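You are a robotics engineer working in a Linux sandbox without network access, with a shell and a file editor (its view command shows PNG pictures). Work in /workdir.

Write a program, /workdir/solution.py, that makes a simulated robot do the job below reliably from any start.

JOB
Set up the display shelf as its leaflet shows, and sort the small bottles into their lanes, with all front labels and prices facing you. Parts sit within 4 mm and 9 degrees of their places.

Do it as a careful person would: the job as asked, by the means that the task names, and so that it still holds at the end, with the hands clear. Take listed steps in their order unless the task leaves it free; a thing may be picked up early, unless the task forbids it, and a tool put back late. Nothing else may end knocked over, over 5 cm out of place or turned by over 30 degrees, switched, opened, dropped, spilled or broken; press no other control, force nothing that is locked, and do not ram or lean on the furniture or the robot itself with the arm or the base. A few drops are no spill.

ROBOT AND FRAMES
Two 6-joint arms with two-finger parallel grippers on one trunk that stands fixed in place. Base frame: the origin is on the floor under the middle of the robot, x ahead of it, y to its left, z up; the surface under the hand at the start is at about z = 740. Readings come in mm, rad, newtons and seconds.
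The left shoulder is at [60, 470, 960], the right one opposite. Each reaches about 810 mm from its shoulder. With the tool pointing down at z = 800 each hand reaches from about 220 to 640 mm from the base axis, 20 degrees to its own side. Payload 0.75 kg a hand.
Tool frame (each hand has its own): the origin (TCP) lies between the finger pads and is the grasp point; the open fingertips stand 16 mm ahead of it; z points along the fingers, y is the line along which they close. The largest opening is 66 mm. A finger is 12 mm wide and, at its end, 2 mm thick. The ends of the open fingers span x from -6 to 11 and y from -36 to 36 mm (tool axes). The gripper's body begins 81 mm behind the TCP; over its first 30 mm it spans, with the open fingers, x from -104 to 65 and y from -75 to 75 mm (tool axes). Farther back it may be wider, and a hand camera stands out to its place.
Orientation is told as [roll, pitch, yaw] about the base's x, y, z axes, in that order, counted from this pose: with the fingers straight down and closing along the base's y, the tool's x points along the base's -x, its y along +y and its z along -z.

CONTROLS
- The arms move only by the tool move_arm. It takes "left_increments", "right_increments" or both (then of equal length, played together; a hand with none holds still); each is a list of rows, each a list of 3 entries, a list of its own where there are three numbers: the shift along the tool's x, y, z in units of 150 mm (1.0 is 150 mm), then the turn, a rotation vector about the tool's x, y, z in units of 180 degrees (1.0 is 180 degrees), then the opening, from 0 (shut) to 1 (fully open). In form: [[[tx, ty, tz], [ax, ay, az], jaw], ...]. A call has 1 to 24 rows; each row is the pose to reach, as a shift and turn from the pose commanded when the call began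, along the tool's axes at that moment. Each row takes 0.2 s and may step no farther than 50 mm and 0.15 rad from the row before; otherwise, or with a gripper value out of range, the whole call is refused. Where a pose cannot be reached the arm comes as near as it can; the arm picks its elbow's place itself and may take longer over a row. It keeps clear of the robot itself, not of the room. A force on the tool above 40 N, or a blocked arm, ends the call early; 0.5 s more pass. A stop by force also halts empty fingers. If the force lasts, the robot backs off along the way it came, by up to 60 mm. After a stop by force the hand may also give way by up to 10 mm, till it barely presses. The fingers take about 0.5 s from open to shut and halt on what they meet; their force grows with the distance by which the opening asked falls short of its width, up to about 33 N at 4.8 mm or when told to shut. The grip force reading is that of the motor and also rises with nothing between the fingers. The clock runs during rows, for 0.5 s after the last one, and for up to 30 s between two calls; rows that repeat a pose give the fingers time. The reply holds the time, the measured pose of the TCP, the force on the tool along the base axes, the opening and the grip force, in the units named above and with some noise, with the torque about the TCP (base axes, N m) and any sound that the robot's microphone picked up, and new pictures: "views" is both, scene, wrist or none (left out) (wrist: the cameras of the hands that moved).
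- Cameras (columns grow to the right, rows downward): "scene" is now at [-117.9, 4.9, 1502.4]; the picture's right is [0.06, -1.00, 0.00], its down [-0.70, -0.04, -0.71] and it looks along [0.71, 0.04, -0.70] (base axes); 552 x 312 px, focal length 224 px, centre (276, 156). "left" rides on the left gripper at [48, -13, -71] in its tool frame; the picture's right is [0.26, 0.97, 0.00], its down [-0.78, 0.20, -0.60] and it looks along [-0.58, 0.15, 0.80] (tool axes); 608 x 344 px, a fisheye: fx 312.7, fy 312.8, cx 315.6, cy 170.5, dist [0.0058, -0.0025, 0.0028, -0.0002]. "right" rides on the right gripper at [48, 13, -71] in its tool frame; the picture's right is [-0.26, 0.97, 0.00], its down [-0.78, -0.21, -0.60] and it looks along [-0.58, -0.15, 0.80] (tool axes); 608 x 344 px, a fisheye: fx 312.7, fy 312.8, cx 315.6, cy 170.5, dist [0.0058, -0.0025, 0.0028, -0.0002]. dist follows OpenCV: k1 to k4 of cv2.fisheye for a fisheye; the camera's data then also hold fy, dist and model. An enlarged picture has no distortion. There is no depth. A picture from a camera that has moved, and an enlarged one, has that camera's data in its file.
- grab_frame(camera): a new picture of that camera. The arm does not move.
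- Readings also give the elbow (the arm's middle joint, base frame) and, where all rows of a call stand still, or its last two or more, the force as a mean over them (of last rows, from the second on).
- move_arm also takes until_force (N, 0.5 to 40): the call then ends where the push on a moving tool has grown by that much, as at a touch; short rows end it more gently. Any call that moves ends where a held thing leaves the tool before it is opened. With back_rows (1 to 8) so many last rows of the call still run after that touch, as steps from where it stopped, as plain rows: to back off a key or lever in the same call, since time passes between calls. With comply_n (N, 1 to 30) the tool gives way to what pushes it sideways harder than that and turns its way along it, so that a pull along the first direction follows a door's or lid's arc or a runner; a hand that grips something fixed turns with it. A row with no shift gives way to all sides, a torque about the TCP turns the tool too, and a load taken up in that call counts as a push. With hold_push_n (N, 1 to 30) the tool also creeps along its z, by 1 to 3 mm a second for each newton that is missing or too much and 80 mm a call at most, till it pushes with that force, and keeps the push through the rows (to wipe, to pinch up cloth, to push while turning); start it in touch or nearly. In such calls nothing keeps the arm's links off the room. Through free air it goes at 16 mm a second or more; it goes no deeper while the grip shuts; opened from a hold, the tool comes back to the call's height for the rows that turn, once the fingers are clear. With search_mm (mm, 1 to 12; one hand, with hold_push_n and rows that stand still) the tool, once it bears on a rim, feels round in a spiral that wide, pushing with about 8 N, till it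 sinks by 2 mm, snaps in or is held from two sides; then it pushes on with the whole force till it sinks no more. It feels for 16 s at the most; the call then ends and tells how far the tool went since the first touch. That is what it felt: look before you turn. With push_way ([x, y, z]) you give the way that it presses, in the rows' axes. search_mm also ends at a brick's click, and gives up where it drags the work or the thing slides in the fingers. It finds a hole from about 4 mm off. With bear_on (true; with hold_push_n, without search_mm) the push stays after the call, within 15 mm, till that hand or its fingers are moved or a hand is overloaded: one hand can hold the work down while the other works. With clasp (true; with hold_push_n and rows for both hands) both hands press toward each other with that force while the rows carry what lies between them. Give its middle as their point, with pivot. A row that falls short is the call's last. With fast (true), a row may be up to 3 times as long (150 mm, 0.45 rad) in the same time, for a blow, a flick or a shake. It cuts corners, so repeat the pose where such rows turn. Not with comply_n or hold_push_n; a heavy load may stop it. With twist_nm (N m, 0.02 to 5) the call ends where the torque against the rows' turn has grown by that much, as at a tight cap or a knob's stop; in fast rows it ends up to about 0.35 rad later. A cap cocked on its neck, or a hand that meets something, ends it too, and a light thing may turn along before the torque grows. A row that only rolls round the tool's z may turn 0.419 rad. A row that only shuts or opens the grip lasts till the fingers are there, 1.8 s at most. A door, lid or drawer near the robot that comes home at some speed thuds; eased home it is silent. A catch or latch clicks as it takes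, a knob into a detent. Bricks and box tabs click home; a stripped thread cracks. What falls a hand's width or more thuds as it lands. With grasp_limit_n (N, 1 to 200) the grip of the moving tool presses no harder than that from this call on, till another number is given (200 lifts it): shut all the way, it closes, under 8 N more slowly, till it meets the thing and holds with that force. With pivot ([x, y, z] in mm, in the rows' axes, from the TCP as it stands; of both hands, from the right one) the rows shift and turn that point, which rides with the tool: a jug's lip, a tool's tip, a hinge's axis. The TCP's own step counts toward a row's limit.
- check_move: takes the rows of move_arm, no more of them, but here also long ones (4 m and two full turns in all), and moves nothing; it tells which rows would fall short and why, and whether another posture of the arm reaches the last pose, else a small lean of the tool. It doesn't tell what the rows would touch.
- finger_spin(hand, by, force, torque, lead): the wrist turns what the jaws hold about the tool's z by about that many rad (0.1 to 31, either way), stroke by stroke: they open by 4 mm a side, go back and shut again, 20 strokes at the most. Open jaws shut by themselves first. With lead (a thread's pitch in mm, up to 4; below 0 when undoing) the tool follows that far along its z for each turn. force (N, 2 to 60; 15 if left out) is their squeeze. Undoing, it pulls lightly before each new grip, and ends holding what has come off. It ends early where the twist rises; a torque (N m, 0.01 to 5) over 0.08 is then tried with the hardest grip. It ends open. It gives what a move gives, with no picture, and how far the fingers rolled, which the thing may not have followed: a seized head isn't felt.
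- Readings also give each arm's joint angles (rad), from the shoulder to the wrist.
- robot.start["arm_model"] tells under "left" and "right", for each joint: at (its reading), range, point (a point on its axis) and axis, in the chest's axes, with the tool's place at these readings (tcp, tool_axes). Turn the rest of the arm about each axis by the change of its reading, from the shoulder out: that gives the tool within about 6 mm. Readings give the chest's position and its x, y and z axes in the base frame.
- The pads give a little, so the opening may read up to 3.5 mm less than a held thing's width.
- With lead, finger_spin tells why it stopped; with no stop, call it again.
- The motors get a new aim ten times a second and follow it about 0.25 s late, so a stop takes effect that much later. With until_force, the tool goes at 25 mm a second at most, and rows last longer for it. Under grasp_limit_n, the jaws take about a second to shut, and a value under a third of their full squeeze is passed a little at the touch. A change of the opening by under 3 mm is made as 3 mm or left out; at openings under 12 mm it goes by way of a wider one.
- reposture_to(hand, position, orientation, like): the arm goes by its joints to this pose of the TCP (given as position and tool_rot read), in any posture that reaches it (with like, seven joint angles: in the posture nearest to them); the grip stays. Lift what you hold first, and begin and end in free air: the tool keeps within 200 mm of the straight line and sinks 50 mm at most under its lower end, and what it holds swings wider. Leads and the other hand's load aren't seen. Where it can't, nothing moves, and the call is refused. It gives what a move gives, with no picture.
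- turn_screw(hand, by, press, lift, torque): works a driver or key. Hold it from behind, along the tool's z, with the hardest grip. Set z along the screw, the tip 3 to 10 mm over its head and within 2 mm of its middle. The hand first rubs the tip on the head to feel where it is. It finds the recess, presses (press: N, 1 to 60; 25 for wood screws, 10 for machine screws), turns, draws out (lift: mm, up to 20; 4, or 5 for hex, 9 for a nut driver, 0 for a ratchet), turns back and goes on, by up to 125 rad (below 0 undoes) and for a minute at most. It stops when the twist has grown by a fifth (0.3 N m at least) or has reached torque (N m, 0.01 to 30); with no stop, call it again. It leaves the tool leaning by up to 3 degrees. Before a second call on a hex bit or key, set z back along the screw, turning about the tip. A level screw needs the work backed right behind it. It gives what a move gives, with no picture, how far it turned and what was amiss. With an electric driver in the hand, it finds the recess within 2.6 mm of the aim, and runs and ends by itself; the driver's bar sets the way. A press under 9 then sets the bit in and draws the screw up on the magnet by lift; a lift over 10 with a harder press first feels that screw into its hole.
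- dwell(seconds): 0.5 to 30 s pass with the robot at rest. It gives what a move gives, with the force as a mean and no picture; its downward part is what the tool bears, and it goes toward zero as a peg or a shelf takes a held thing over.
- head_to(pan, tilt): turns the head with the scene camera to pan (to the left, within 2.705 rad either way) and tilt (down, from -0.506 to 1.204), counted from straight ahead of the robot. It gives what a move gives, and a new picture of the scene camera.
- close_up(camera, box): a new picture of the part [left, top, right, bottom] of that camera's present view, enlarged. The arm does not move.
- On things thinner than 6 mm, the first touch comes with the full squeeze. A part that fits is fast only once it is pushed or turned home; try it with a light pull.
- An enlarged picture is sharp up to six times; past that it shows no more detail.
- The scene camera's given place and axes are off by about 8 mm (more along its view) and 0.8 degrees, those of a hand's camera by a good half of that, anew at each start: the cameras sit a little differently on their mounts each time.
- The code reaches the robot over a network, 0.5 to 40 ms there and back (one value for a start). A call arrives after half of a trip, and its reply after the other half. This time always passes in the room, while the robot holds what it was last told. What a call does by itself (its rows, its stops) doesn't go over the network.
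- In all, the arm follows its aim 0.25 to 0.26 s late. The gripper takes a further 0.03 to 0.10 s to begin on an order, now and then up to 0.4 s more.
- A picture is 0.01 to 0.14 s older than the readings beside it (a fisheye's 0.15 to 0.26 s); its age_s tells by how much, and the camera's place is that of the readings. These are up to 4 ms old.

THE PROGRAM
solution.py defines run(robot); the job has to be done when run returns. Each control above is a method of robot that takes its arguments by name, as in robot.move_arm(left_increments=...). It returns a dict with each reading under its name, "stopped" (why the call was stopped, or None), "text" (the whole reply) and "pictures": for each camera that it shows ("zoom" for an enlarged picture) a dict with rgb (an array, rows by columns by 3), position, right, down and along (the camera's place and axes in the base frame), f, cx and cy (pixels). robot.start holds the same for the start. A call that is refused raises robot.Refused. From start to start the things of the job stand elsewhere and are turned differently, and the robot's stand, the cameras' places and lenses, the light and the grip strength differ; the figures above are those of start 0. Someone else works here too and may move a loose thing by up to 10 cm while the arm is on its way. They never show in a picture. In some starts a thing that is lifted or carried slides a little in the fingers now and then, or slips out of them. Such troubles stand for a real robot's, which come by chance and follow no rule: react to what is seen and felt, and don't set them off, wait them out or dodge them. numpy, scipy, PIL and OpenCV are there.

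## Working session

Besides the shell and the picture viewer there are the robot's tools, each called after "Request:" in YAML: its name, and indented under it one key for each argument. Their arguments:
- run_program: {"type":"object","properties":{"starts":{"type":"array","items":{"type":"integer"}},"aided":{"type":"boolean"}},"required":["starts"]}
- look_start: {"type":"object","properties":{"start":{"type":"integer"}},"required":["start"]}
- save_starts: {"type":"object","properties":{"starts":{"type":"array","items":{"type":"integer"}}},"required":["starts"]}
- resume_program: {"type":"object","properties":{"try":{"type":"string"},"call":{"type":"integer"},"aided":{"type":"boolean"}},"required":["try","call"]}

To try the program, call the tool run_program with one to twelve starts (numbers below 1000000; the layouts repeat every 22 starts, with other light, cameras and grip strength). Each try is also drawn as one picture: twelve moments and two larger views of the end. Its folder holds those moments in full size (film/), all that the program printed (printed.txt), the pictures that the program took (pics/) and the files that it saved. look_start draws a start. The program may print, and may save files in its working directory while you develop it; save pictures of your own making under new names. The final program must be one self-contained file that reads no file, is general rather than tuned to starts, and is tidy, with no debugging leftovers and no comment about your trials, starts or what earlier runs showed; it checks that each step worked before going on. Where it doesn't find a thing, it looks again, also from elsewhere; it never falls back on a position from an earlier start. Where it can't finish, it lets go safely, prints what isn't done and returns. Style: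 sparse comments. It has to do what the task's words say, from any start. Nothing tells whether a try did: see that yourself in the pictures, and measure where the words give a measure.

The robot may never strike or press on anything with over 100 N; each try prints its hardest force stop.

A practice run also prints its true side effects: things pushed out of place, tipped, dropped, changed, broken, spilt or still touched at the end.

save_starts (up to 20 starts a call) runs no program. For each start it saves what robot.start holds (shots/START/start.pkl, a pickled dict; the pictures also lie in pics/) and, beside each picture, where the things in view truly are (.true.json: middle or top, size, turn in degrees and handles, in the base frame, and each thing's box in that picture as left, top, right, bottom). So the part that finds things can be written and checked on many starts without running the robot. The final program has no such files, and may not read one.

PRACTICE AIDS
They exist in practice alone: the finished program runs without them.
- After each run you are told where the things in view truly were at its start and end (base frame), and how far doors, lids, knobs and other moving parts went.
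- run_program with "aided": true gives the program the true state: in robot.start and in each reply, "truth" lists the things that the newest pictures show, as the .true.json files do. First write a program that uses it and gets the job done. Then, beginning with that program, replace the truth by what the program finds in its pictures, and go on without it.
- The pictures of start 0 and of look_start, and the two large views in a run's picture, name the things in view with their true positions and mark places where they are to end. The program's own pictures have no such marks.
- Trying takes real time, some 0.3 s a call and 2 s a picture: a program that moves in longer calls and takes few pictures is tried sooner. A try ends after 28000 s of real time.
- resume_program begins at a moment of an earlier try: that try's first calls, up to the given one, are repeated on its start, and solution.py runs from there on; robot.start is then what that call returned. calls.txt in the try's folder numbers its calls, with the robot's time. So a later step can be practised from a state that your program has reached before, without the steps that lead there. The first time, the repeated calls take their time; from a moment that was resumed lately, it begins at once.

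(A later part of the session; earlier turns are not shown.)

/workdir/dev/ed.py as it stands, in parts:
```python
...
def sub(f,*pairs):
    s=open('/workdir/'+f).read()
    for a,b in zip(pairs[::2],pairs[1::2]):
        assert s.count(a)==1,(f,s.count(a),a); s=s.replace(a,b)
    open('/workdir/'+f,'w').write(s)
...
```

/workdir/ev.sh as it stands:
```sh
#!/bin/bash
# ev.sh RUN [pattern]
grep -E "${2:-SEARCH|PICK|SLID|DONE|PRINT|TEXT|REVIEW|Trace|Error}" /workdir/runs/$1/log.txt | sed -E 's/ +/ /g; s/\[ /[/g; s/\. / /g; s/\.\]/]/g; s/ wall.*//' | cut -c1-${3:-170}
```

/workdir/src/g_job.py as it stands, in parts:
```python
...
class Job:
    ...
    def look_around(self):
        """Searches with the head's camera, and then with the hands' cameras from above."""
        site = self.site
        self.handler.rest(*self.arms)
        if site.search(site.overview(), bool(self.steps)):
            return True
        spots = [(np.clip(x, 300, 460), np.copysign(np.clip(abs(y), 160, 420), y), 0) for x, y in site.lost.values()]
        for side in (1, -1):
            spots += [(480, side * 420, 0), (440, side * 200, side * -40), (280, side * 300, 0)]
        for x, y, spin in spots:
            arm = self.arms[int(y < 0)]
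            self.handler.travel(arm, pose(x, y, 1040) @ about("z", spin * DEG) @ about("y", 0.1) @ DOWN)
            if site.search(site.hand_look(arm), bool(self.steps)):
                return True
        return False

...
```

```bash
cd /workdir; cat src/b_models.py; cat src/b_products.py | cut -c1-160; cat dev/slipplate.py; cat dev/st.sh; cat dev/stray.py
```

```text
# ---------------------------------------------------------------- models of the things
# A thing's own axes: origin under its middle, front toward -x, y to the left, z up.
# The shelf's origin lies on the table under the middle of the guard's slot.

WOOD, CARD, SLATE, WHITE = (150, 116, 86), (146, 112, 80), (84, 92, 106), (228, 224, 222)
GREY, GLASS, RED, BLACK, INK = (150, 150, 152), (196, 200, 206), (196, 44, 42), (4, 4, 4), (70, 70, 76)
TEAL, AMBER, MINT, SOOT = (20, 120, 130), (225, 150, 20), (180, 220, 200), (62, 70, 64)
CREAM, STEEL, PURPLE, GREEN, BROWN = (240, 212, 175), (80, 92, 94), (135, 80, 190), (105, 130, 55), (85, 62, 48)

LANE, DECK, STAND_FLOOR, TRAY_FLOOR, SLOT_DEPTH = 78.0, 16.6, 8.1, 4.0, 12.0
LANES = LANE * np.array([1.5, 0.5, -0.5, -1.5])
TICKET_X, DIVIDER_X, BOTTLE_XS = -25.0, 86.8, (134.7, 86.8, 38.9)
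PADS, TIPS = np.array([3.6, 0, 7]), np.array([3.6, 0, 16])  # the middles of the finger pads and tips, in tool axes
DOWN = about("y", np.pi)


def pocket(x, y, width, length, floor, colour):
    """A slot along y with a lead-in; width and length are halves of its inside."""
    top, wall, bevel = floor + SLOT_DEPTH - 0.1, 3.15, 1.25
    return moved(paired("x", block(width, width + wall, -length - wall, length + wall, floor, top, colour,
                                   (bevel, 0, 0, 0, 3)))
                 + paired("y", block(-width, width, length, length + wall, floor, top, colour, (0, 0, bevel, 0, 3))),
                 x, y)


def shelf_shape():
    lofts = [block(-34.6, 173.3, -167.4, 167.4, 1.1, DECK, SLATE),
             block(168.1, 171.6, -154.1, 154.1, DECK, 51.1, SLATE)]
    lofts += paired("y", block(9.2, 171.6, 154.1, 157.8, DECK, 51.1, SLATE),
                    block(-2.5, 2.5, 162.0, 166.2, DECK, 42.5, WHITE, (0, 0, 1.85, 0, 3)),
                    *paired("x", block(2.5, 9.1, 154.0, 166.2, DECK, 42.5, WHITE, (1.85, 0, 0, 0, 3))))
    lofts += paired("x", block(2.5, 5.65, -154.0, 154.0, DECK, 24.5, WHITE, (1.4, 0, 0, 0, 2.5)))
    for y in LANES:
        lofts += pocket(TICKET_X, y, 2.45, 32.55, DECK, WHITE)
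        right, left = (-154.1 if y < -LANE else y - 36.55), (154.1 if y > LANE else y + 36.55)
        bevel = (0, 0, 1.4 * (y > -LANE), 1.4 * (y < LANE), 2.5)
        lofts += [block(x0, x1, right, left, DECK, 28.5, WHITE, bevel) for x0, x1 in ((6.1, 15.1), (158.8, 168.1))]
    return Shape(*lofts)


def stand_shape(depth, width, kinds, slots):
    lofts = [block(-depth, depth, -width, width, 0, STAND_FLOOR, GREY)]
    for x, y in slots:
        lofts += pocket(x, y, 3.0, kinds[0].shape.high[1] + 1, STAND_FLOOR, GREY)
    return Shape(*lofts, slack=0.3)


def tray_shape(depth=81.0, width=134.0, height=24.0):
    return Shape(block(-depth, depth, -width, width, 0, TRAY_FLOOR, CARD),
                 *paired("x", block(depth - 3, depth, -width, width, 0, height, CARD)),
                 *paired("y", block(-depth, depth, width - 3, width, 0, height, CARD)), slack=1.0)


def leaflet_shape():
    """The page with its plan of the lanes and its top row of drawings."""
    drawing = [[(x, y, z) for y, z in ((196, 208), (174, 240), (104, 224), (122, 194))] for x in (-0.2, 0)]
    lofts = [block(0, 2, -210, 210, 0, 297, WHITE), block(-0.2, 0, -155, -46, 12, 80, INK), (drawing, INK)]
    for y in (-100, -200.5, -301):
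        lofts += moved([(drawing, GREY)], 0, y)
    return Shape(*((apply(LEAFLET_PAGE, rings), colour) for rings, colour in lofts), slack=1.5)


def slab(length, height, low_radius, top_radius, colour):
    outline = []
    for k, radius in enumerate((low_radius, low_radius, top_radius, top_radius)):
        y, z = (length / 2 - radius) * (1, -1, -1, 1)[k], (radius, height - radius)[k > 1]
        for angle in -np.pi / 2 * (k + np.linspace(0, 1, 2 + int(radius ** 0.6))):
            outline.append((y + radius * np.cos(angle), z + radius * np.sin(angle)))
    return [[(x, y, z) for y, z in outline] for x in (-2, 2)], colour


def turned(colour, *sections):
    """A loft through sections: (z, radius) or (z, half depth, half width, y of the middle, squareness)."""
    angles = np.arange(20) * np.pi / 10
    rings = []
    for z, depth, *rest in sections:
        width, middle, power = rest or (depth, 0, 2)
        x, y = np.cos(angles), np.sin(angles)
        size = (np.abs(x) ** power + np.abs(y) ** power) ** (-1 / power)
        rings.append(np.c_[depth * x * size, middle + width * y * size, np.full(len(x), z)])
    return rings, colour


@functools.lru_cache(maxsize=64)
def finger_shape(opening):
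    y = opening / 2
    tip, waist = rect(-1.4, 8.7, y - 0.1, y + 0.9, 15.8), rect(-16.0, 17.05, y + 3.9, y + 20.05, -26.05)
    root = [waist, rect(-27, 32, y + 6, y + 26, -44), rect(-29, 34, y + 7, y + 30, -54),
            rect(-22, 28, y + 7, y + 30, -76)]
    return Shape(*paired("y", ([tip, waist], BLACK), (root, None)))


PALM = Shape(block(-24, 26, -78, 78, -102, -74), block(-36, 36, -36, 36, -225, -102), block(36, 66, -28, 28, -100, -66),
             ([rect(-116, -58, -24, 24, -102), rect(-116, -30, -24, 24, -124), rect(-80, -30, -24, 24, -148)], None))
LINK = Shape(block(-45, 45, -40, 40, -35, 335))
PLATFORM = Shape(block(-60, 180, -760, 760, 0, 92, INK), *paired("y", block(-10, 130, 400, 540, 92, 200)), slack=2.0)
SHELF, TRAY = shelf_shape(), tray_shape()
LEAFLET_PAGE = pose(z=6) @ about("y", 28.5 * DEG)
PLAN_LANES, PLAN_ROWS = (-62.5, -88, -113.5, -139), (36, 51.5, 67)
LEAFLET = leaflet_shape()


@dataclass(eq=False)
class Kind:
    """A sort of part: how it looks, the hand's poses for taking it, and the holds that these end in."""
    name: str
    shape: Shape
    grasps: np.ndarray
    holds: np.ndarray
    costs: np.ndarray
    thickness: float
    mass: float
    reversible: bool = False
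    cap: np.ndarray = None
    origin: tuple = (0, 0)

    @property
    def flat(self):
        return self.cap is None

    @property
    def round(self):
        return abs(self.shape.high[0] - self.shape.high[1]) < 1


def plate(name, outline, mass, offsets, depths, most_lean=12, reversible=False):
    """Plates are pinched from the top edge. A hand that leans out of their plane first tips them in their slot."""
    shape, grasps, holds, costs = Shape(outline, slack=0.25, shading=0.6), [], [], []
    leans = [(lean, pose(z=6) @ about("y", np.clip(lean, -9, 9) * DEG) @ pose(z=-6), lean - np.clip(lean, -9, 9))
             for lean in range(-most_lean, most_lean + 1, 3)]
    for offset, depth, tilt, spin in itertools.product(offsets, depths, range(-70, 71, 10), (-90, 90)):
        spot = pose(0, offset, shape.high[2] - depth)
        tool = about("x", tilt * DEG) @ about("z", spin * DEG) @ DOWN @ pose(*-PADS)
        for lean, tipped, rest in leans:
            grasps.append(tipped @ spot @ about("y", rest * DEG) @ tool)
            holds.append(spot @ tool)
            costs.append(norm([offset / 70, tilt / 55, lean / 8]) ** 2 + abs(lean) / 8 + (max(depths) - depth) / 6)
    return Kind(name, shape, np.array(grasps), np.array(holds), np.array(costs), 4.0, mass, reversible)


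def cap_grasps(cap, turns):
    return pose(*cap) @ [about("z", spin * DEG) @ about("y", -tilt * DEG) for spin, tilt in turns] @ DOWN @ pose(*-PADS)


def bottle(name, origin, cap, thickness, lofts, labels, lettering, spins=range(0, 360, 15)):
    """Bottles are held by the cap, with the tool spun round it and tilted. The origin is told from the middle."""
    turns = np.array(list(itertools.product(spins, (-35, -20, 0, 15, 28, 38, 46, 54, 62, 70))))
    grasps = cap_grasps(cap, turns)
    shape = Shape(*lofts, labels=labels, lettering=lettering, slack=0.4, shading=0.3)
    return Kind(name, shape, grasps, grasps, (turns[:, 1] / 50) ** 2, thickness, 0.22, False, np.array(cap), origin)


DIVIDER = plate("divider", slab(160, 55, 2, 14.5, RED), 0.04, (-50, -25, 0, 25, 50), (12, 24), reversible=True)
GUARD = plate("front guard", slab(322, 40, 0.5, 0.5, GLASS), 0.06, (-132, *range(-112, 113, 28), 132), (10, 15), 24,
              reversible=True)
TICKETS = [plate(name + " ticket", slab(64, 46, 0.5, 0.5, colour), 0.015, (-18, 0, 18), (11, 18))
           for name, colour in (("toilet cleaner", (35, 115, 120)), ("bathroom cleaner", (205, 140, 40)),
                                ("bleach", (150, 205, 155)), ("floor cleaner", (225, 212, 188)))]
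STANDS = {"divider stand": (44.8, 95.3, [DIVIDER] * 3, [(-34, 0), (0, 0), (34, 0)]),
          "ticket stand": (44.6, 94.9, TICKETS, list(itertools.product((-24, 24), (-48, 48)))),
          "guard stand": (25.0, 174.4, [GUARD], [(0, 0)])}

BOTTLES = [
    bottle(
        "toilet cleaner", (-1.0, -0.5), (0, 8.8, 140), 24,
        [turned(TEAL, (0, 16.1, 25.4, 0, 3.5), (5, 18.3, 28, 0, 3.5), (50, 18.7, 29.2, 0, 3.5),
                (93, 18.9, 28.8, 0, 3.5), (116, 15.6, 19.6, 11.1, 2.6), (130, 12.3, 14.3, 14.1, 2.3),
                (134.6, 9, 9, 9.6, 2)),
         turned(CREAM, (134.6, 12.2, 12.2, 8.8, 2), (145, 12, 12, 8.8, 2), (153, 8.3, 8.9, 7.6, 2),
                (168, 4, 4.6, -8, 2))],
        [(-41, 52, 22.5, 89, (215, 190, 145)), (131, 229, 10.5, 87, (215, 190, 145))], [],
        spins=[a + b for a in (90, 270) for b in range(-45, 46, 15)]),
    bottle(
        "bathroom cleaner", (-1.2, -0.3), (0, 0, 158), 28,
        [turned(AMBER, (0, 15.6, 27.6, 0, 3.7), (5, 18.5, 29.3, 0, 3.7), (31.7, 16.5, 27.2, 0, 3.7),
                (112.8, 17, 26.8, 0, 3.7), (122.9, 18.5, 28.5, 0, 3.7), (136, 18.1, 28, 0, 3.7),
                (143, 17.3, 20, 0, 2.6), (147.7, 13)),
         turned(STEEL, (147.7, 14.7), (170, 13))],
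        [(-56, 56, 25, 85, SOOT), (-56, 56, 85, 115, (185, 210, 180)), (127, 233, 26, 109, SOOT)],
        [(-45, 45, 64, 79, (120, 125, 120)), (139, 221, 33, 50, (190, 185, 180))]),
    bottle(
        "bleach", (-0.2, 0), (0, 0, 174), 25.5,
        [turned(MINT, (0, 20.2), (5, 23.1), (79.5, 23.1), (97.1, 17.8), (109.4, 17.7), (120.8, 23.5), (142.6, 23.2),
                (152, 19.2), (163.6, 11.2)),
         turned(PURPLE, (163.6, 12.8), (186, 12.8))],
        [(0, 360, 21.5, 73, BROWN)],
        [(-38, 38, 52.5, 60, (165, 150, 135)), (-24, 24, 27, 31.5, (100, 110, 85)), (61, 116, 39, 65, (215, 210, 200)),
         (68, 109, 45.5, 61, (135, 130, 125)), (133, 176, 28, 67, (112, 94, 80)), (182, 218, 28, 67, (112, 94, 80)),
         (241, 286, 29, 66, (112, 94, 80))]),
    bottle(
        "floor cleaner", (-0.5, 0.3), (0, 3.8, 161), 23.5,
        [turned(WHITE, (0, 14.2, 25.9, 0, 4.7), (7, 20.2, 31.5, 0, 4.7), (126, 20.3, 32.5, 0, 4.7),
                (141, 18.2, 26.8, 1.8, 4.7), (148, 14.6, 14.7, 3.5, 2), (152.2, 9.7, 9.7, 3.8, 2)),
         turned(GREEN, (152.2, 12, 12, 3.8, 2), (171, 12, 12, 3.8, 2))],
        [(-52, 23, 82.5, 108, (105, 125, 65))],
        [(29, 52, 47, 108, (125, 122, 115)), (128, 151, 47, 108, (125, 122, 115))])]
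STOCK = [DIVIDER] * 3 + [GUARD] + TICKETS + BOTTLES * 3

_steps = Job.leaflet_steps; _T = dict(n=0, rng=None, left=None)
def _few(job):
    _T['rng'] = np.random.default_rng(int(abs(job.site.camera.T[0, 3]) * 1000))
    return [s for s in _steps(job) if s.stage in STAGES_DONE]
Job.leaflet_steps = _few
_do = Job.do
def _do2(job, step):
    if time.time() - _S['t0'] > 900: raise Trouble('dev time limit')
    _T.update(n=0, left=int(_T['rng'].integers(*ROWS)) if step.stage in STAGES_DROPPED and not hasattr(step, 'had') else None); step.had = True
    try: _do(job, step); dbg('PRINT Tr RESULT ok', step.kind.name)
    except Trouble as t:
        dbg('PRINT Tr RESULT FAILED', t)
        if job.carrier(): job.leave()
        job.steps.remove(step); STOCK.remove(step.kind); job.site.lost.clear()
        for p in list(job.site.parts):
            if p.kind is step.kind and (p.fallen or p.astray): job.site.parts.remove(p)
Job.do = _do2
_adv = Handler.advance
def _adv2(h, hop):
    if time.time() - _S['t0'] > 1100: raise Trouble('dev time limit')
    return _adv(h, hop)
Handler.advance = _adv2
_la = Job.look_around
Job.look_around = lambda job: time.time() - _S['t0'] < 1100 and _la(job)
_carry = Handler.carry
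def _carry2(h, arm, seat):
    _T['n'] = 1
    try: return _carry(h, arm, seat)
    finally: _T['n'] = 0
Handler.carry = _carry2
_send = Arm.send
def _send2(arm, commands, **o):
    if not _T['n'] or _T['left'] is None: return _send(arm, commands, **o)
    if _T['left'] >= len(commands): _T['left'] -= len(commands); return _send(arm, commands, **o)
    k, _T['left'] = _T['left'], None
    rows = inv(arm.command) @ np.array(commands[:k + 3])
    arm.call('move_arm', **{arm.side + '_increments': [[(s[:3, 3] / 150).tolist(), (turn_of(s) / np.pi).tolist(), 0.2 * (i >= k)] for i, s in enumerate(rows)]})
    arm.command = commands[:k + 3][-1]
    dbg('PRINT Tr DROP', arm.held.name, six(arm.held.T).round())
    raise Trouble('dropped')
Arm.send = _send2
def _truth(c, r, site, view, *a):
    if a and a[0] and view.camera is not site.camera:
        dbg('PRINT Tr TRUTH', [(t['name'][:9], t['centre'], t['yaw'], t.get('tilt')) for t in _S['truth'] if 'bottle' not in t['name'] and t.get('tilt', 0) > 9])
        dbg('PRINT Tr FOUND', [(p.name[:9], true_err(p) or six(p.T).round()) for p in site.parts if p.astray])
_wrap(Site, 'search', _truth)
_wrap(Handler, 'hand_over', None, lambda h, taker, part, grasp, offer: dbg('PICK HANDOVER', taker.side, six(offer).round(), grasp[:3, 3].round(), inv(part.local)[:3, 3].round()))
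_wrap(Handler, 'slide', lambda c, r, h, arm, part, *a: dbg('DRAGGED', six(part.T).round(), true_err(part)), lambda h, arm, part, grasp, end: dbg('DRAG SLIDE', arm.side, part.name, six(part.T).round(), 'to', six(end).round()))
STAGES_DONE, STAGES_DROPPED, ROWS = ['tickets'], ['tickets'], (6, 18)
python3 stray.py x 1 8 > /tmp/a.txt 2>&1 & python3 stray.py y 13 20 > /tmp/b.txt 2>&1; wait; cat /tmp/a.txt /tmp/b.txt | sed -E 's/\. +/ /g; s/ +/ /g; s/\.\]/]/g; s/0\././g'
from scat import *
def setup(run, k):
    job, v, o, _ = case(run); s = job.site
    shot, d = load(run, o['hands'][k]); a = s.arms[k]
    for arm, (side, T, w, _, held) in zip(s.arms, d['arms']):
        arm.hand.q = d['q'][side][0]; arm.hand.shape = finger_shape(w); arm.width = w
        for _ in range(3): arm.hand.pin(None, T, spread(.1, .1, .1, .02, .02, .02))
    a.camera.reset(inv(a.hand.T) @ d['cam'], spread(.4, .4, .4, .1, .1, .1), a.hand); shot.camera = a.camera
    sh = next(t for t in o['truth'] if 'guard' in t['name'] and 'stand' not in t['name'])
    g = next(p for p in s.parts if p.kind is GUARD)
    off = apply(g.T, (0, 0, 20)) - sh['centre']
    return job, shot, o, off
def err(kind, T, o, off):
    c = apply(T, (0, 0, kind.shape.high[2] / 2)) - off; w = kind.name.split()[0]
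    ts = [t for t in o['truth'] if w in t['name'] and ('ticket' in t['name']) == ('ticket' in kind.name) and 'stand' not in t['name']]
    t = min(ts, key=lambda t: norm(c - t['centre']))
    return '%s tilt %.0f/%s' % ((c - t['centre']).round(), lean_of(T) / DEG, t.get('tilt'))


def pair(run, i, j, k, kinds):
    job = from_snap(run, i); s = job.site; shot, d = load(run, i); a = s.arms[k]; sc, e = load(run, j)
    a.camera.reset(inv(a.hand.T) @ d['cam'], spread(.4, .4, .4, .1, .1, .1), a.hand); shot.camera = a.camera
    s.camera.reset(e['cam'], spread(.2, .2, .2, .02, .02, .02)); sc.camera = s.camera; s.close_up = lambda *a: sc
    s.scene_box = lambda p: (np.zeros(2), np.ones(2))
    s.parts = [p for p in s.parts if p.kind not in kinds]
    g = next(p for p in s.parts if p.kind is GUARD); o = dict(truth=e['truth'])
    t = [t for t in o['truth'] if t['name'] == 'front guard']
    return job, shot, o, apply(g.T, (0, 0, 20)) - t[0]['centre'] if t else 0

def test(name, job, shot, o, off):
    s = job.site; s.find_strays(shot); found = [p for p in s.parts if p.astray]
    for p in found: s.parts.remove(p)
    for p in found:
        s.parts.append(p); t = time.time()
        step = next(x for x in job.steps if x.kind is p.kind and not x.part); job.pending = lambda: [step]
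        h = job.plan(p, both_ways(p.kind, [step.seat]))
        print(name, p.name[:9], err(p.kind, p.T, o, off), h and ('face' if h.seat else 'slide' if h.end is not None else 'edge', h.arm.side, round(float(h.cost), 1)), '%.1fs' % (time.time() - t))
        s.parts.remove(p)
if __name__ == '__main__':
    for n in sys.argv[1:]:
        if n == 'x':
            for i, j, k, kind in ((300, 301, 1, TICKETS[0]), (626, 627, 1, TICKETS[2]), (631, 632, 0, TICKETS[2])): test(i, *pair('062_start9', i, j, k, [kind]))
        elif n == 'y':
            for i, kind in ((94, TICKETS[0]), (272, TICKETS[2]), (351, TICKETS[3])): test(i, *pair('063_start8', i, i + 1, 1, [kind]))
        else:
            for k in (0, 1): test(n + 'LR'[k], *setup(f'061_start{n}', k))
```

```bash
cd /workdir; cat src/c_vision.py; ls runs | tail -12
```

```text
# ---------------------------------------------------------------- fitting models to pictures

def log_colour(rgb):
    return np.log(rgb + np.float32(14))


class Shot:
    """An enlarged picture, and the frame of the camera that took it."""

    def __init__(self, picture, camera):
        self.rgb = np.asarray(picture["rgb"], np.float32)
        self.f, self.centre = picture["f"], np.array([picture["cx"], picture["cy"]]) - 0.5
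        self.size = np.array(self.rgb.shape[1::-1])
        self.camera, self.smooth = camera, cv2.GaussianBlur(self.rgb, (0, 0), 0.7)

    def pixels(self, points):
        return points[..., :2] / np.maximum(points[..., 2:], 1.0) * self.f + self.centre

    def inside(self, pixels, margin=3):
        return ((pixels > margin) & (pixels < self.size - 1 - margin)).all(-1)

    def colours(self, pixels, image=None):
        image, flat = self.rgb if image is None else image, np.float32(pixels).reshape(1, -1, 2)
        found = [cv2.remap(image, flat[:, first:first + 30000], None, cv2.INTER_LINEAR, borderMode=cv2.BORDER_REPLICATE)
                 for first in range(0, flat.shape[1], 30000)]
        return np.hstack(found).reshape(*pixels.shape[:-1], 3)

    def cast(self, pixels, bodies):
        """What the models show at these pixels: depth, colour (nan if unknown) and the body's index."""
        eye = self.camera.T
        rays = np.c_[(pixels - self.centre) / self.f, np.ones(len(pixels))]
        depth = (TABLE_Z - 3 - eye[2, 3]) / np.minimum(rays @ eye[2, :3], -0.01)
        on_table = (np.abs(apply(eye, rays * depth[:, None])[:, :2] - (470, 60)) < (310, 540)).all(1)
        colour = np.where(on_table[:, None], np.array(WOOD, float), np.nan)
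        owner = np.full(len(pixels), -1)
        u, v = pixels.T
        for index, (shape, T) in enumerate(bodies):
            seen = inv(eye) @ T
            boxes = apply(seen, shape.boxes)
            flat = self.pixels(boxes)
            low, high = flat.min(1), flat.max(1)
            near = boxes[..., 2].min(1) < 1
            low[near], high[near] = -1e5, 1e5
            shown = np.flatnonzero((boxes[..., 2].max(1) > 1) & (high > 0).all(1) & (low < self.size).all(1))
            origin = inv(seen)[:3, 3]
            for k in shown:
                at = np.flatnonzero((u > low[k, 0]) & (u < high[k, 0]) & (v > low[k, 1]) & (v < high[k, 1]))
                if not len(at):
                    continue
                normals, offsets, paint = shape.solids[k]
                slope = rays[at] @ (seen[:3, :3] @ normals.T) + 1e-12
                reach = (offsets - normals @ origin) / slope
                entries = np.where(slope < 0, reach, -1e9)
                entry = entries.max(1)
                hit = (entry < np.where(slope > 0, reach, 1e9).min(1)) & (entry > 12) & (entry < depth[at])
                at = at[hit]
                depth[at], owner[at] = entry[hit], index
                colour[at] = np.nan if paint is None else paint
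                if shape.patches:
                    colour[at] = shape.printed(origin + rays[at] @ seen[:3, :3] * depth[at, None], paint)
                rise = (normals @ T[2, :3])[entries[hit].argmax(1)]
                colour[at] *= (0.64 + np.maximum(0.36 * rise, 0.2 * rise))[:, None]
        return depth, colour, owner

    def surface(self, bodies):
        """Points of the first body, in its own axes, that show clear of its outline, and their log colours."""
        shape, T = bodies[0]
        seen = inv(self.camera.T) @ T
        box = self.pixels(apply(seen, shape.corners)).clip(0, self.size - 1)
        step, scale = np.ptp(box, axis=0).max() / 120 + 0.01, self.f / norm(seen[:3, 3])
        grid = np.stack(np.meshgrid(*(np.arange(a, b + step, step) for a, b in zip(box.min(0), box.max(0)))), -1)
        depth, _, owner = (a.reshape(*grid.shape[:2], -1) for a in self.cast(grid.reshape(-1, 2), bodies))
        shown = distance_transform_edt(np.pad(owner[..., 0] == 0, 1))[1:-1, 1:-1] * step > 2 * scale
        points = apply(inv(seen), np.dstack([(grid - self.centre) / self.f * depth, depth]))
        colours = self.colours(grid, cv2.GaussianBlur(self.rgb, (0, 0), max(0.6 * scale, 0.5)))
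        return points[shown], log_colour(colours[shown])


class Outline:
    """Points on the visible edges of some bodies, with the change of colour expected across each."""

    def __init__(self, shot, targets, bodies, gap=5.0, most=900):
        self.shot, self.bodies, parts = shot, bodies, []
        self.shades = np.unique(np.float32([-1, 1]) * min(shape.shading for shape, _ in targets))[:, None, None]
        for index, (shape, T) in enumerate(targets):
            seen = inv(shot.camera.T) @ T
            ends, faces = apply(seen, shape.edges[:, :2]), shape.edges[:, 2:] @ seen[:3, :3].T
            facing = (faces * ends.mean(1, keepdims=True)).sum(2) < 0
            ends = ends[((facing[:, 0] != facing[:, 1]) | (shape.creases & facing[:, 0])) & (ends[..., 2].max(1) > 15)]
            length = np.minimum(norm(np.diff(shot.pixels(ends), axis=1)[:, 0], axis=1), 900)
            count = np.where(length > 2 * gap, 2 * (length / 2 / gap) ** 0.7, length / gap)
            count = np.diff(np.floor(np.r_[0, np.cumsum(count)])).astype(int)
            edge = np.repeat(np.arange(len(ends)), count)
            share = (np.arange(len(edge)) - (np.cumsum(count) - count)[edge] + 0.7) / (count[edge] + 0.4)
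            along = ends[edge, 1] - ends[edge, 0]
            parts.append(np.c_[ends[edge, 0] + along * share[:, None], unit(along), np.full(len(edge), index)])
        rows = np.vstack(parts)
        rows = rows[(rows[:, 2] > 15) & shot.inside(shot.pixels(rows[:, :3]))]
        rows = rows[np.random.default_rng(0).permutation(len(rows))[:3 * most]]
        self.points, self.target = rows[:, :3], rows[:, 6].astype(int)
        self.pixels = shot.pixels(self.points)
        self.normals = unit(shot.pixels(self.points + rows[:, 3:6]) - self.pixels) @ [[0, 1], [-1, 0]]
        self.change, nearest = self.expected(0.8, slice(None))
        depth = self.points[:, 2]
        keep = np.flatnonzero((norm(self.change, axis=1) > 0.22) & (nearest > depth - 5 - 6 * depth / shot.f))[:most]
        for field in ("points", "target", "pixels", "normals", "change"):
            setattr(self, field, getattr(self, field)[keep])

    def expected(self, width, some):
        pixels, sides = np.tile(self.pixels[some], (2, 1)), np.vstack([self.normals[some], -self.normals[some]])
        depth, colour, _ = self.shot.cast(pixels + sides * width, self.bodies)
        unknown = np.isnan(colour[:, 0])
        if unknown.any():
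            colour[unknown] = self.shot.colours((pixels + sides * (width + 8))[unknown], self.shot.smooth)
        tone = log_colour(colour).reshape(2, -1, 3)
        return (tone[0] - tone[1]) * ~unknown.reshape(2, -1, 1).all(0), depth.reshape(2, -1).min(0)

    def motion(self, twists):
        """The points' shifts in the camera's axes for each direction of the state."""
        own = twists[self.target]
        return own[:, :3] + np.cross(own[:, 3:], self.points[:, :, None], axis=1)

    def across(self, motion):
        """The same, as pixels across the edges."""
        rays = self.points[:, :2] / self.points[:, 2:]
        flat = (motion[:, :2] - rays[:, :, None] * motion[:, 2:]) * (self.shot.f / self.points[:, 2, None, None])
        return (flat * self.normals[:, :, None]).sum(1)

    def search(self, motion):
        """Coarse-to-fine random search of the prior; gives some good, distinct states."""
        rng, some = np.random.default_rng(1), slice(0, 260)
        across = self.across(motion)
        power = across.T @ across / len(across)
        width = np.clip(np.sqrt(np.trace(power)) / 2.5, 1.5, 20)
        states = rng.normal(size=(2500 if width > 3 else 600, len(power))) * 1.2
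        states[0] = 0
        tone = log_colour(self.shot.rgb)
        points, motion = self.points[some].astype(np.float32), motion[some].astype(np.float32)
        while True:
            image = cv2.GaussianBlur(tone, (0, 0), width * 0.5)
            change = self.expected(width, some)[0] if width > 1.5 else self.change[some]
            gauge = (change / (norm(change, axis=1, keepdims=True) ** 2 + 0.1)).astype(np.float32)
            side = self.normals[some] * width
            scatter = np.linalg.cholesky(inv(2 * np.eye(len(power)) + power / (0.6 * width) ** 2))
            for scale in (1.0, 0.6, 0.6):
                shifts = (states.astype(np.float32) @ motion.reshape(-1, len(power)).T).reshape(len(states), -1, 3)
                pixels = self.shot.pixels(points + shifts)
                step = self.shot.colours(pixels + side, image) - self.shot.colours(pixels - side, image)
                match = np.tanh(2 * np.einsum("knc,nc->kn", step, gauge)).sum(1)
                score = match / max((norm(change, axis=1) > 0.2).sum(), 30) - 0.003 * (states ** 2).sum(1)
                best = distinct(states[np.argsort(-score)[:200]], power, 0.5 * width, 24)
                parents = best[(len(best) * rng.random(500) ** 2).astype(int)]
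                states = np.vstack([best, parents + scale * rng.normal(size=parents.shape) @ scatter.T])
            if width <= 1.5:
                return distinct(best, power, 1.5, 4)
            width = max(width / 2, 1.5)

    def measure(self, pixels, reach):
        """The offset across each edge, from these pixels to the picture's edge, and how clear that is."""
        steps = np.arange(-reach - 2, reach + 2.01, 0.5)
        strip = self.shot.colours(pixels[:, None] + self.normals[:, None] * steps[:, None], self.shot.smooth)
        changes = self.change + self.shades
        lines = (strip * (unit(changes) / (strip.mean(1) + 14))[:, :, None]).sum(3)
        slope = (lines[..., 4:] - lines[..., :-4]).max(0)
        left, mid, right = slope[:, :-2], slope[:, 1:-1], slope[:, 2:]
        clarity = np.clip((mid - 0.025) / (0.22 * norm(changes, axis=2).min(0).clip(0.22, 1.5)[:, None]), 0, None)
        merit = np.where((mid >= left) & (mid > right), clarity / (1 + clarity), 0)
        merit *= np.exp(-0.5 * (steps[3:-3] / reach) ** 2)
        at = np.arange(len(pixels)), merit.argmax(1)
        fine = 0.25 * (right[at] - left[at]) / np.maximum(2 * mid[at] - left[at] - right[at], 1e-6)
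        weight = np.minimum(clarity[at], 1) * (merit[at] > 0.15) * self.shot.inside(pixels)
        return steps[3:-3][at[1]] + np.clip(fine, -0.25, 0.25), weight

    def refine(self, motion, state, prior, slack, reaches):
        """Robust least squares from a state; gives it, its information and each point's agreement."""
        across = self.across(motion)
        noise = np.hypot(0.35, slack[self.target] * self.shot.f / self.points[:, 2])
        worth = np.minimum(40 / np.bincount(self.target)[self.target], 0.35) / noise ** 2
        for reach in reaches:
            offset, weight = self.measure(self.shot.pixels(self.points + motion @ state), reach)
            aim = offset + across @ state
            for tolerance in (reach, reach / 2, reach / 4):
                agree = weight / (1 + ((aim - across @ state) / np.maximum(tolerance, 2 * noise)) ** 2) ** 2
                weighted = across.T * agree * worth
                information = np.eye(len(state)) + weighted @ across
                state = np.linalg.solve(information, weighted @ aim + prior)
        return state, information, weight * np.exp(-0.5 * ((aim - across @ state) / (0.6 + 1.5 * noise)) ** 2)


def distinct(states, power, gap, most):
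    spots = states @ np.linalg.cholesky(power + 1e-9 * np.eye(len(power)))
    free, chosen = np.ones(len(states), bool), []
    while free.any() and len(chosen) < most:
        chosen.append(free.argmax())
        free &= norm(spots - spots[chosen[-1]], axis=1) > gap
    return states[chosen]


def fit(shot, things, bodies, least):
    """Fits things to a picture and, if that share of their edges agrees, takes it into the estimate.

    bodies() lists all that may show. Gives the share that agrees, less a toll for a surprising fit,
    or None if too little is in view.
    """
    belief, camera = shot.camera.belief, shot.camera
    scale = np.array([1, 1, 1, 200, 200, 200])[:, None]
    rows = np.array([adjoint(inv(camera.T)) @ (thing.jacobian() - camera.jacobian()) for thing in things])
    basis = belief.basis(np.vstack(rows * scale))
    twists, slack = rows @ basis, np.array([thing.shape.slack for thing in things])
    before = [frame.local for frame in belief.frames]
    total, share = np.zeros(basis.shape[1]), None
    for lap in range(3):
        outline = Outline(shot, [(thing.shape, thing.T) for thing in things], bodies())
        if len(outline.points) < 14 or not len(total):
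            share = None
            break
        motion = outline.motion(twists)
        starts = [0 * total] + ([] if lap else list(outline.search(motion)))
        tries = [outline.refine(motion, start, -total, slack, (3, 2) if lap else (4, 2.5)) for start in starts]
        step, information, agree = max(tries, key=lambda t: t[2].mean() - 0.003 * ((t[0] + total) ** 2).sum())
        belief.shift(basis @ step)
        total, share = total + step, agree.mean()
        if lap and np.abs(outline.across(motion) @ step).mean() < 0.5:
            break
    if share is not None and share >= least:
        belief.cov -= basis @ (np.eye(len(total)) - inv(information)) @ basis.T
    else:
        for frame, local in zip(belief.frames, before):
            frame.local = local
    return share and share - np.clip(0.003 * (total @ total - len(total)), 0, 0.15)


def unshaded(values, points, level=0.0):
    """Values at points of a surface, less their mean and their smooth trend; level keeps some of the mean."""
    trends = np.c_[np.ones(len(points)), (points - points.mean(0)) / 20]
    return values - values @ trends @ inv(trends.T @ trends + len(points) * np.diag([level, 0.1, 0.1, 0.1])) @ trends.T


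def colour_misfit(shape, points, tone):
    low = points[:, 2] < 118
    if low.sum() < 30:
        return 0.3
    misses = tone[low] - log_colour(shape.printed(points[low], shape.lofts[0][1]))
    misses += (unshaded(misses.mean(1), points[low], 0.03) - misses.mean(1))[:, None]
    return np.log1p((misses ** 2).mean(1) / 0.1).mean()


def label_odds(shape, points, tone, turns):
    """How likely each further turn of a round bottle is, by the lettering round it."""
    band = (points[:, 2] > shape.patches[0][2] + 2.5) & (points[:, 2] < shape.patches[0][3] - 3)
    points, cells = points[band], len(np.unique(points[band] // 5, axis=0))
    if cells < 15:
        return np.ones(len(turns))
    seen = unshaded(tone[band].mean(1), points)
    wanted = [log_colour(shape.printed(apply(about("z", -turn), points), BLACK)).mean(1) for turn in turns]
    wanted = unshaded(np.array(wanted), points)
    gain = np.clip(wanted @ seen / ((wanted ** 2).sum(1) + 1e-9), 0.6, 1.4)
    misfits = ((seen - gain[:, None] * wanted) ** 2).mean(1) + 0.002
    return (misfits.min() / misfits) ** (cells / 6)
059_start339
059_start345
059_start348
060_start18
061_start1
061_start13
061_start20
061_start8
062_start2
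062_start9
063_start1
063_start8
```

```bash
cd /workdir; python3 - <<'EOF'
import sys; sys.path.insert(0,'dev')
from ed import *
sub('src/g_job.py', '''        spots = [(np.clip(x, 300, 460), np.copysign(np.clip(abs(y), 160, 420), y), 0) for x, y in site.lost.values()]
''', '''        spots = [(np.clip(x - 80, 260, 460), np.copysign(np.clip(abs(y), 160, 420), y), 0)
                 for x, y in site.lost.values()]
''')
EOF
sed -i "s/^STAGES_DONE, STAGES_DROPPED, ROWS = .*/STAGES_DONE, STAGES_DROPPED, ROWS = ['divider', 'front guard'], ['divider', 'front guard'], (4, 20)/" dev/slipplate.py; tail -1 dev/slipplate.py; ./build.sh dev/debug.py dev/slipplate.py; cat rv.sh; cat dev/debug.py | head -60
```

```text
STAGES_DONE, STAGES_DROPPED, ROWS = ['divider', 'front guard'], ['divider', 'front guard'], (4, 20)
2568 solution.py
#!/bin/bash
for r in "$@"; do echo == $r; ./ev.sh $r "PICK|DRAG|PRINT|TEXT|Trace|Error" 170 | sed -E 's/tool z.*//; s/PRINT //; s/^\[([0-9]+) [0-9]+\]/\1/; s/ cleaner//; s/ ticket//; s/Tr //; s/\.0//g; s/est-true/e/; s/; the commanded.*//' | grep -v "FOUND \[\]" | uniq -f1 | head -${N:-60}; done


# ================================================================ dev only
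import pickle, traceback, os, sys
np.set_printoptions(suppress=True, precision=1, linewidth=200)
_LOG = open('log.txt', 'w', buffering=1); _S = dict(n=0, t=0., truth=[], shots=0, site=None, t0=time.time())
os.makedirs('snap', exist_ok=True)
def dbg(*a): print('[%d %.0f]' % (_S['n'], _S['t']), *a, file=_LOG)
def lean_of(T): return np.arccos(np.clip(T[2, 2], -1, 1))
def six(T): return np.r_[T[:3, 3], turn_of(T) / DEG]
class Spy:
    def __init__(s, r): s.r, s.start, s.Refused = r, r.start, r.Refused
    def __getattr__(s, name):
        def call(**k):
            _S['n'] += 1
            r = getattr(s.r, name)(**k); _S['t'] = r.get('time', _S['t']); _S['last'] = r
            if r.get('truth'): _S['truth'] = r['truth']
            if r.get('stopped') or any(w in r['text'] for w in ('reach', 'sound', 'thud', 'heard')): dbg('TEXT', r['stopped'], [l for l in r['text'].split('\n') if not l.startswith(('left_', 'right_', 'chest', 'head', 'time'))])
            return r
        return call
def true_err(part):
    c = apply(part.T, (0, 0, part.shape.high[2] / 2)); w = part.name.split()
    ts = [t for t in _S['truth'] if w[0] in t['name'] and ('ticket' in t['name']) == ('ticket' in part.name)]
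    if not ts: return ''
    t = min(ts, key=lambda t: norm(c - t['centre']))
    if norm(c - t['centre']) > 25: return ''
    return 'est-true %s yaw %.0f tilt %.0f/%s' % (c - t['centre'], (yaw_of(part.T) / DEG - t['yaw'] - 90 + 180) % 360 - 180, lean_of(part.T) / DEG, t.get('tilt'))
def _wrap(cls, name, after=None, before=None):
    f = getattr(cls, name)
    def g(*a, **k):
        c = before(*a, **k) if before else None
        r = f(*a, **k)
        if after: after(c, r, *a, **k)
        return r
    setattr(cls, name, g)
def _snap(shot):
    s = _S['site']
    if s is None or not hasattr(shot, 'id'): return
    fr = list(s.fixtures.values()) + s.parts
    pickle.dump(dict(f=shot.f, centre=shot.centre, cam=shot.camera.T, name=shot.camera.name, things=[(t.name, t.T) for t in fr], truth=_S['truth'], q={a.side: (a.hand.q, a.way, a.camera.local, a.shoulder) for a in s.arms},
        arms=[(a.side, a.hand.T, a.width, [T for _, T in a.bodies()], fr.index(a.held) if a.held in fr else None) for a in s.arms]), open('snap/%d.pkl' % shot.id, 'wb'))
def _shot(c, shot, site, *a, **k):
    _S['site'] = site; shot.id = _S['n'] if shot.size[0] < 700 else 10000 + _S['n']
    cv2.imwrite('snap/%d.png' % shot.id, shot.rgb[..., ::-1].astype(np.uint8)); _snap(shot)
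_wrap(Site, 'close_up', _shot); _wrap(Site, 'overview', _shot)
_fit = fit
def fit(shot, things, bodies, least, keep=True):
    A = inv(shot.camera.T) @ things[0].T; C = shot.camera.T; t = time.process_time()
    r = _fit(shot, things, bodies, least)
    d = six(inv(A) @ inv(shot.camera.T) @ things[0].T) if len(things) == 1 else six(inv(C) @ shot.camera.T)
    if keep:
        dbg('   fit', shot.camera.name, things[0].name if len(things) == 1 else '%d things' % len(things), r and round(r, 2), *(['FAIL'] if r is None or r < least else [d]), true_err(things[0]) if isinstance(things[0], Part) else '', '%.1fs' % (time.process_time() - t))
        _snap(shot)
    return r
def _go(c, r, arm, goal, pace=1., free=True, **k):
    dbg('      go', arm.side, goal[:3, 3].round(), 'err', arm.hand.T[:3, 3] - goal[:3, 3], turn_of(arm.hand.T @ inv(goal)) / DEG, 'w', arm.width, '' if free else 'F%s' % _S['last'].get(arm.side + '_force'))
_wrap(Arm, 'go', _go)
_wrap(Arm, 'grip', lambda c, r, arm, o, *a, **k: dbg('   grip', arm.side, o, arm.width, _S['last'].get(arm.side + '_finger_force'), 'shift', six(inv(c) @ arm.hand.T)), lambda arm, *a, **k: arm.hand.T)
_wrap(Handler, 'pick', None, lambda job, arm, part, grasp, hold: dbg('PICK' + ' FALLEN' * bool(part.fallen), arm.side, part.name, six(part.T).round(), 'tool z', (part.T @ grasp)[:3, 2].round(2).tolist(), 'x', (part.T @ grasp)[:3, 0].round(2).tolist(), 'at', grasp[:3, 3].round(), 'room %.2f' % arm.solve((part.T @ grasp)[None])[1][0]))
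_wrap(Handler, 'carry', None, lambda job, arm, seat: dbg('CARRY', arm.side, arm.held.name, six(seat.T).round()))
```

Request:
run_program:
  starts: [18,5]
  aided: true

```text
start 18: the program ran to its end; ended at 892 s after 612 calls; force stops 1, the hardest at 40 N; side effects: none; picture: runs/064_start18/film.png
truly, at the start (base frame, mm): lane divider middle [405.0, 449.0, 775.0], turned -116.0 degrees; lane divider middle [436.0, 435.0, 775.0], turned -116.0 degrees; lane divider middle [466.0, 420.0, 775.0], turned -116.0 degrees; front guard middle [692.0, 133.0, 768.0], turned -87.0 degrees; toilet cleaner ticket middle [457.0, -238.0, 771.0], turned -79.0 degrees; bathroom cleaner ticket middle [392.0, -153.0, 771.0], turned -79.0 degrees; bleach ticket middle [410.0, -247.0, 771.0], turned -79.0 degrees; floor cleaner ticket middle [439.0, -144.0, 771.0], turned -79.0 degrees; small bleach bottle middle [605.0, 563.0, 837.0], turned 50.0 degrees; small toilet cleaner bottle middle [604.0, 477.0, 829.0], turned -82.0 degrees; small floor cleaner bottle middle [604.0, 387.0, 829.0], turned 82.0 degrees; small bathroom cleaner bottle middle [683.0, 563.0, 829.0], turned -104.0 degrees; small toilet cleaner bottle middle [683.0, 474.0, 829.0], turned 105.0 degrees; small bleach bottle middle [682.0, 387.0, 837.0], turned -160.0 degrees; small bathroom cleaner bottle middle [579.0, -134.0, 829.0], turned 101.0 degrees; small floor cleaner bottle middle [587.0, -221.0, 829.0], turned -95.0 degrees
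truly, at the end (base frame, mm): lane divider middle [546.0, 193.0, 783.0], turned 0.0 degrees; lane divider middle [545.0, 35.0, 784.0], turned 0.0 degrees; lane divider middle [546.0, 115.0, 783.0], turned 0.0 degrees; front guard middle [657.0, 136.0, 742.0], turned -89.0 degrees; toilet cleaner ticket middle [457.0, -238.0, 771.0], turned -79.0 degrees; bathroom cleaner ticket middle [392.0, -153.0, 771.0], turned -79.0 degrees; bleach ticket middle [410.0, -247.0, 771.0], turned -79.0 degrees; floor cleaner ticket middle [439.0, -144.0, 771.0], turned -79.0 degrees; small bleach bottle middle [605.0, 563.0, 837.0], turned 50.0 degrees; small toilet cleaner bottle middle [604.0, 477.0, 829.0], turned -82.0 degrees; small floor cleaner bottle middle [604.0, 387.0, 829.0], turned 82.0 degrees; small bathroom cleaner bottle middle [683.0, 563.0, 829.0], turned -104.0 degrees; small toilet cleaner bottle middle [683.0, 474.0, 829.0], turned 105.0 degrees; small bleach bottle middle [682.0, 387.0, 837.0], turned -160.0 degrees; small bathroom cleaner bottle middle [579.0, -134.0, 829.0], turned 101.0 degrees; small floor cleaner bottle middle [587.0, -221.0, 829.0], turned -95.0 degrees
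The display is set up.

start 5: the program ran to its end; ended at 985 s after 738 calls; force stops 2, the hardest at 40 N; side effects: none; picture: runs/064_start5/film.png
truly, at the start (base frame, mm): lane divider middle [262.0, 341.0, 775.0], turned -87.0 degrees; lane divider middle [296.0, 342.0, 775.0], turned -87.0 degrees; lane divider middle [330.0, 344.0, 775.0], turned -87.0 degrees; front guard middle [643.0, 139.0, 768.0], turned -95.0 degrees; toilet cleaner ticket middle [396.0, -203.0, 771.0], turned -57.0 degrees; bathroom cleaner ticket middle [304.0, -148.0, 771.0], turned -57.0 degrees; bleach ticket middle [356.0, -229.0, 771.0], turned -57.0 degrees; floor cleaner ticket middle [345.0, -122.0, 771.0], turned -57.0 degrees; small bleach bottle middle [542.0, 573.0, 837.0], turned 42.0 degrees; small toilet cleaner bottle middle [529.0, 487.0, 829.0], turned -90.0 degrees; small floor cleaner bottle middle [517.0, 399.0, 829.0], turned 74.0 degrees; small bathroom cleaner bottle middle [619.0, 562.0, 829.0], turned -112.0 degrees; small toilet cleaner bottle middle [607.0, 474.0, 829.0], turned 97.0 degrees; small bleach bottle middle [594.0, 388.0, 837.0], turned -168.0 degrees; small bathroom cleaner bottle middle [527.0, -129.0, 829.0], turned 98.0 degrees; small floor cleaner bottle middle [530.0, -217.0, 829.0], turned -98.0 degrees
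truly, at the end (base frame, mm): lane divider middle [495.0, 193.0, 783.0], turned 0.0 degrees; lane divider middle [495.0, 114.0, 783.0], turned 180.0 degrees; lane divider middle [496.0, 37.0, 783.0], turned 180.0 degrees; front guard middle [675.0, 135.0, 748.0], turned -94.0 degrees; toilet cleaner ticket middle [396.0, -203.0, 771.0], turned -57.0 degrees; bathroom cleaner ticket middle [304.0, -148.0, 771.0], turned -57.0 degrees; bleach ticket middle [356.0, -229.0, 771.0], turned -57.0 degrees; floor cleaner ticket middle [345.0, -122.0, 771.0], turned -57.0 degrees; small bleach bottle middle [542.0, 573.0, 837.0], turned 42.0 degrees; small toilet cleaner bottle middle [529.0, 487.0, 829.0], turned -90.0 degrees; small floor cleaner bottle middle [517.0, 399.0, 829.0], turned 74.0 degrees; small bathroom cleaner bottle middle [619.0, 562.0, 829.0], turned -112.0 degrees; small toilet cleaner bottle middle [607.0, 474.0, 829.0], turned 97.0 degrees; small bleach bottle middle [594.0, 388.0, 837.0], turned -168.0 degrees; small bathroom cleaner bottle middle [527.0, -129.0, 829.0], turned 98.0 degrees; small floor cleaner bottle middle [530.0, -217.0, 829.0], turned -98.0 degrees
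The display is set up.
```

```bash
cd /workdir; N=70 ./rv.sh 064_start18 064_start5
```

```text
== 064_start18
64 PICK left divider [468 410 748 0 0 -27] 
80 DROP divider [475 378 835 -0 1 -19]
80 Trouble: dropped.
97 TRUTH []
97 FOUND [('divider', 'e [8.8 -5.5 0.3] yaw 4 tilt 172/0')]
97 PICK left divider [437 425 748 -0 -0 -27] 
131 RESULT ok divider
131 PICK left divider [407 440 748 -0 -0 -27] 
146 DROP divider [424 409 827 0 -1 -14]
146 Trouble: dropped.
164 TRUTH [('lane divi', [361, 471, 742], -118, 90)]
164 FOUND [('divider', 'e [2.7 -7.9 -0.8] yaw -1 tilt 91/90'), ('divider', 'est-true [2.2 -10.3 2.3] yaw -1 tilt 2/0')]
164 PICK left divider [468 408 750 -2 -1 -27] 
197 RESULT ok divider
197 PICK FALLEN left divider [388 450 742 -23 -89 -22] 
206 TEXT stopped in row 1 (left hand): the force on the tool passed its limit at 40 N (the readings are from after the stop)
209 Trouble: the left arm stopped: stopped in row 1 (left hand): the force on the tool passed its limit at 40 N (the readings are from after the stop); the co
223 TRUTH [('lane divi', [363, 471, 742], -116, 90)]
223 FOUND [('divider', 'e [2.7 -8.6 0.3] yaw -1 tilt 88/90')]
223 DRAG SLIDE left divider [390 450 741 -21 -86 -21] to [374 450 742 -21 -88 -21]
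231 DRAGGED [374 450 742 -21 -88 -21] e [-6.2 -8.6 0 ] yaw -1 tilt 90/90
231 PICK FALLEN left divider [374 450 742 -21 -88 -21] 
234 PICK FALLEN left divider [383 450 741 -21 -89 -21] 
247 PICK HANDOVER right [367 69 934 -28 -87 27] [0 -27 51] [15 27 27]
265 DROP divider [418 80 869 -14 -43 13]
265 Trouble: dropped.
283 TRUTH [('lane divi', [367, 71, 742], -99, 90)]
283 FOUND [('divider', 'e [-5.2 -9.4 2.6] yaw 2 tilt 90/90')]
283 PICK FALLEN right divider [335 66 745 8 90 -6] 
296 PICK HANDOVER left [281 12 922 -5 48 77] [0 25 39] [-15 -52 27]
333 RESULT ok divider
339 PICK left front guard [689 120 748 -0 2 2] 
357 DROP front guard [640 115 840 -0 -13 2]
357 Trouble: dropped.
377 TRUTH [('front gua', [657, 136, 742], -89, 90)]
397 Trouble: the front guard has fallen and is not to be found.
412 TRUTH [('front gua', [657, 136, 742], -89, 90)]
432 Trouble: the front guard has fallen and is not to be found.
447 TRUTH [('front gua', [657, 136, 742], -89, 90)]
467 Trouble: the front guard has fallen and is not to be found.
482 TRUTH [('front gua', [657, 136, 742], -89, 90)]
502 Trouble: the front guard has fallen and is not to be found.
517 TRUTH [('front gua', [657, 136, 742], -89, 90)]
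537 Trouble: the front guard has fallen and is not to be found.
552 TRUTH [('front gua', [657, 136, 742], -89, 90)]
572 Trouble: the front guard has fallen and is not to be found.
587 TRUTH [('front gua', [657, 136, 742], -89, 90)]
607 Trouble: the front guard has fallen and is not to be found.
607 RESULT FAILED the front guard does not get in its slot
612 The display is set up.
== 064_start5
66 PICK left divider [328 354 748 -0 -0 3] 
79 DROP divider [381 261 809 -0 -1 -26]
79 Trouble: dropped.
98 TRUTH [('lane divi', [348, 296, 758], -98, 68)]
98 FOUND [('divider', 'e [-1.3 10.4 -0.3] yaw 4 tilt 68/68')]
98 PICK FALLEN left divider [372 303 747 -8 -67 -4] 
109 PICK HANDOVER right [380 8 935 21 -97 72] [0 -57 34] [13 27 27]
151 RESULT ok divider
151 PICK left divider [294 352 748 0 -1 3] 
169 DROP divider [457 171 814 0 -0 -72]
169 Trouble: dropped.
189 TRUTH [('lane divi', [446, 177, 767], -146, 94)]
189 FOUND [('divider', 'e [-0.1 10.3 0.3] yaw -5 tilt 93/94')]
189 PICK FALLEN left divider [430 210 769 41 88 -47] 
198 PICK HANDOVER right [371 4 911 66 20 -95] [0 32 35] [-13 -19 28]
239 PICK left divider [408 125 756 -0 -0 -180] 
280 RESULT ok divider
280 PICK left divider [261 351 748 -0 -1 3] 
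293 DROP divider [327 298 810 0 -1 -57]
293 Trouble: dropped.
311 TRUTH [('lane divi', [291, 314, 762], -135, 90)]
311 FOUND [('divider', 'e [-1.3 10.1 -0.8] yaw 0 tilt 89/90')]
311 PICK FALLEN left divider [309 305 761 -34 -84 -35] 
318 TEXT stopped in row 1 (left hand): the force on the tool passed its limit at 40 N (the readings are from after the stop)
321 Trouble: the left arm stopped: stopped in row 1 (left hand): the force on the tool passed its limit at 40 N (the readings are from after the stop); the co
336 TRUTH [('lane divi', [293, 313, 762], -135, 90)]
336 FOUND [('divider', 'e [-1.7 10.2 -0.4] yaw 0 tilt 88/90')]
336 PICK FALLEN left divider [311 304 761 -34 -83 -35] 
344 TEXT stopped in row 1 (left hand): the force on the tool passed its limit at 40 N (the readings are from after the stop)
347 Trouble: the left arm stopped: stopped in row 1 (left hand): the force on the tool passed its limit at 40 N (the readings are from after the stop); the co
362 TRUTH [('lane divi', [294, 313, 762], -134, 90)]
362 FOUND [('divider', 'e [-1.2 9.5 0.4] yaw 0 tilt 89/90')]
362 PICK FALLEN left divider [313 303 762 -34 -84 -34] 
373 PICK HANDOVER right [390 5 965 6 -102 89] [0 -32 35] [13 53 27]
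418 PICK left divider [408 128 756 0 -0 0] 
509 RESULT ok divider
517 PICK left front guard [642 151 748 -0 0 -5] 
531 DROP front guard [598 146 832 -1 -9 -4]
531 Trouble: dropped.
551 TRUTH [('front gua', [675, 135, 748], -94, 105)]
551 FOUND [('front gua', array([373., 121., 754., -0., 72., 1]))]
551 Trouble: no front guard can be brought in its slot.
566 TRUTH [('front gua', [675, 135, 748], -94, 105)]
586 Trouble: the front guard has fallen and is not to be found.
600 TRUTH [('front gua', [675, 135, 748], -94, 105)]
609 FOUND [('front gua', array([420., 23., 775., -3., 63., -5]))]
609 PICK FALLEN left front guard [420 23 775 -3 63 -5] 
609 Trouble: the left hand has no free way.
623 TRUTH [('front gua', [675, 135, 748], -94, 105)]
643 Trouble: the front guard has fallen and is not to be found.
657 TRUTH [('front gua', [675, 135, 748], -94, 105)]
666 FOUND [('front gua', array([424., 104., 768., -2., 63., -5]))]
666 PICK FALLEN right front guard [424 104 768 -2 63 -5] 
673 Trouble: the front guard is not where it was.
689 TRUTH [('front gua', [675, 135, 748], -94, 105)]
698 FOUND [('front gua', array([423., 101., 769., 1., 68., 1]))]
698 PICK FALLEN left front guard [423 101 769 1 68 1] 
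698 Trouble: the left hand has no free way.
712 TRUTH [('front gua', [675, 135, 748], -94, 105)]
732 Trouble: the front guard has fallen and is not to be found.
732 RESULT FAILED the front guard does not get in its slot
738 The display is set up.
```

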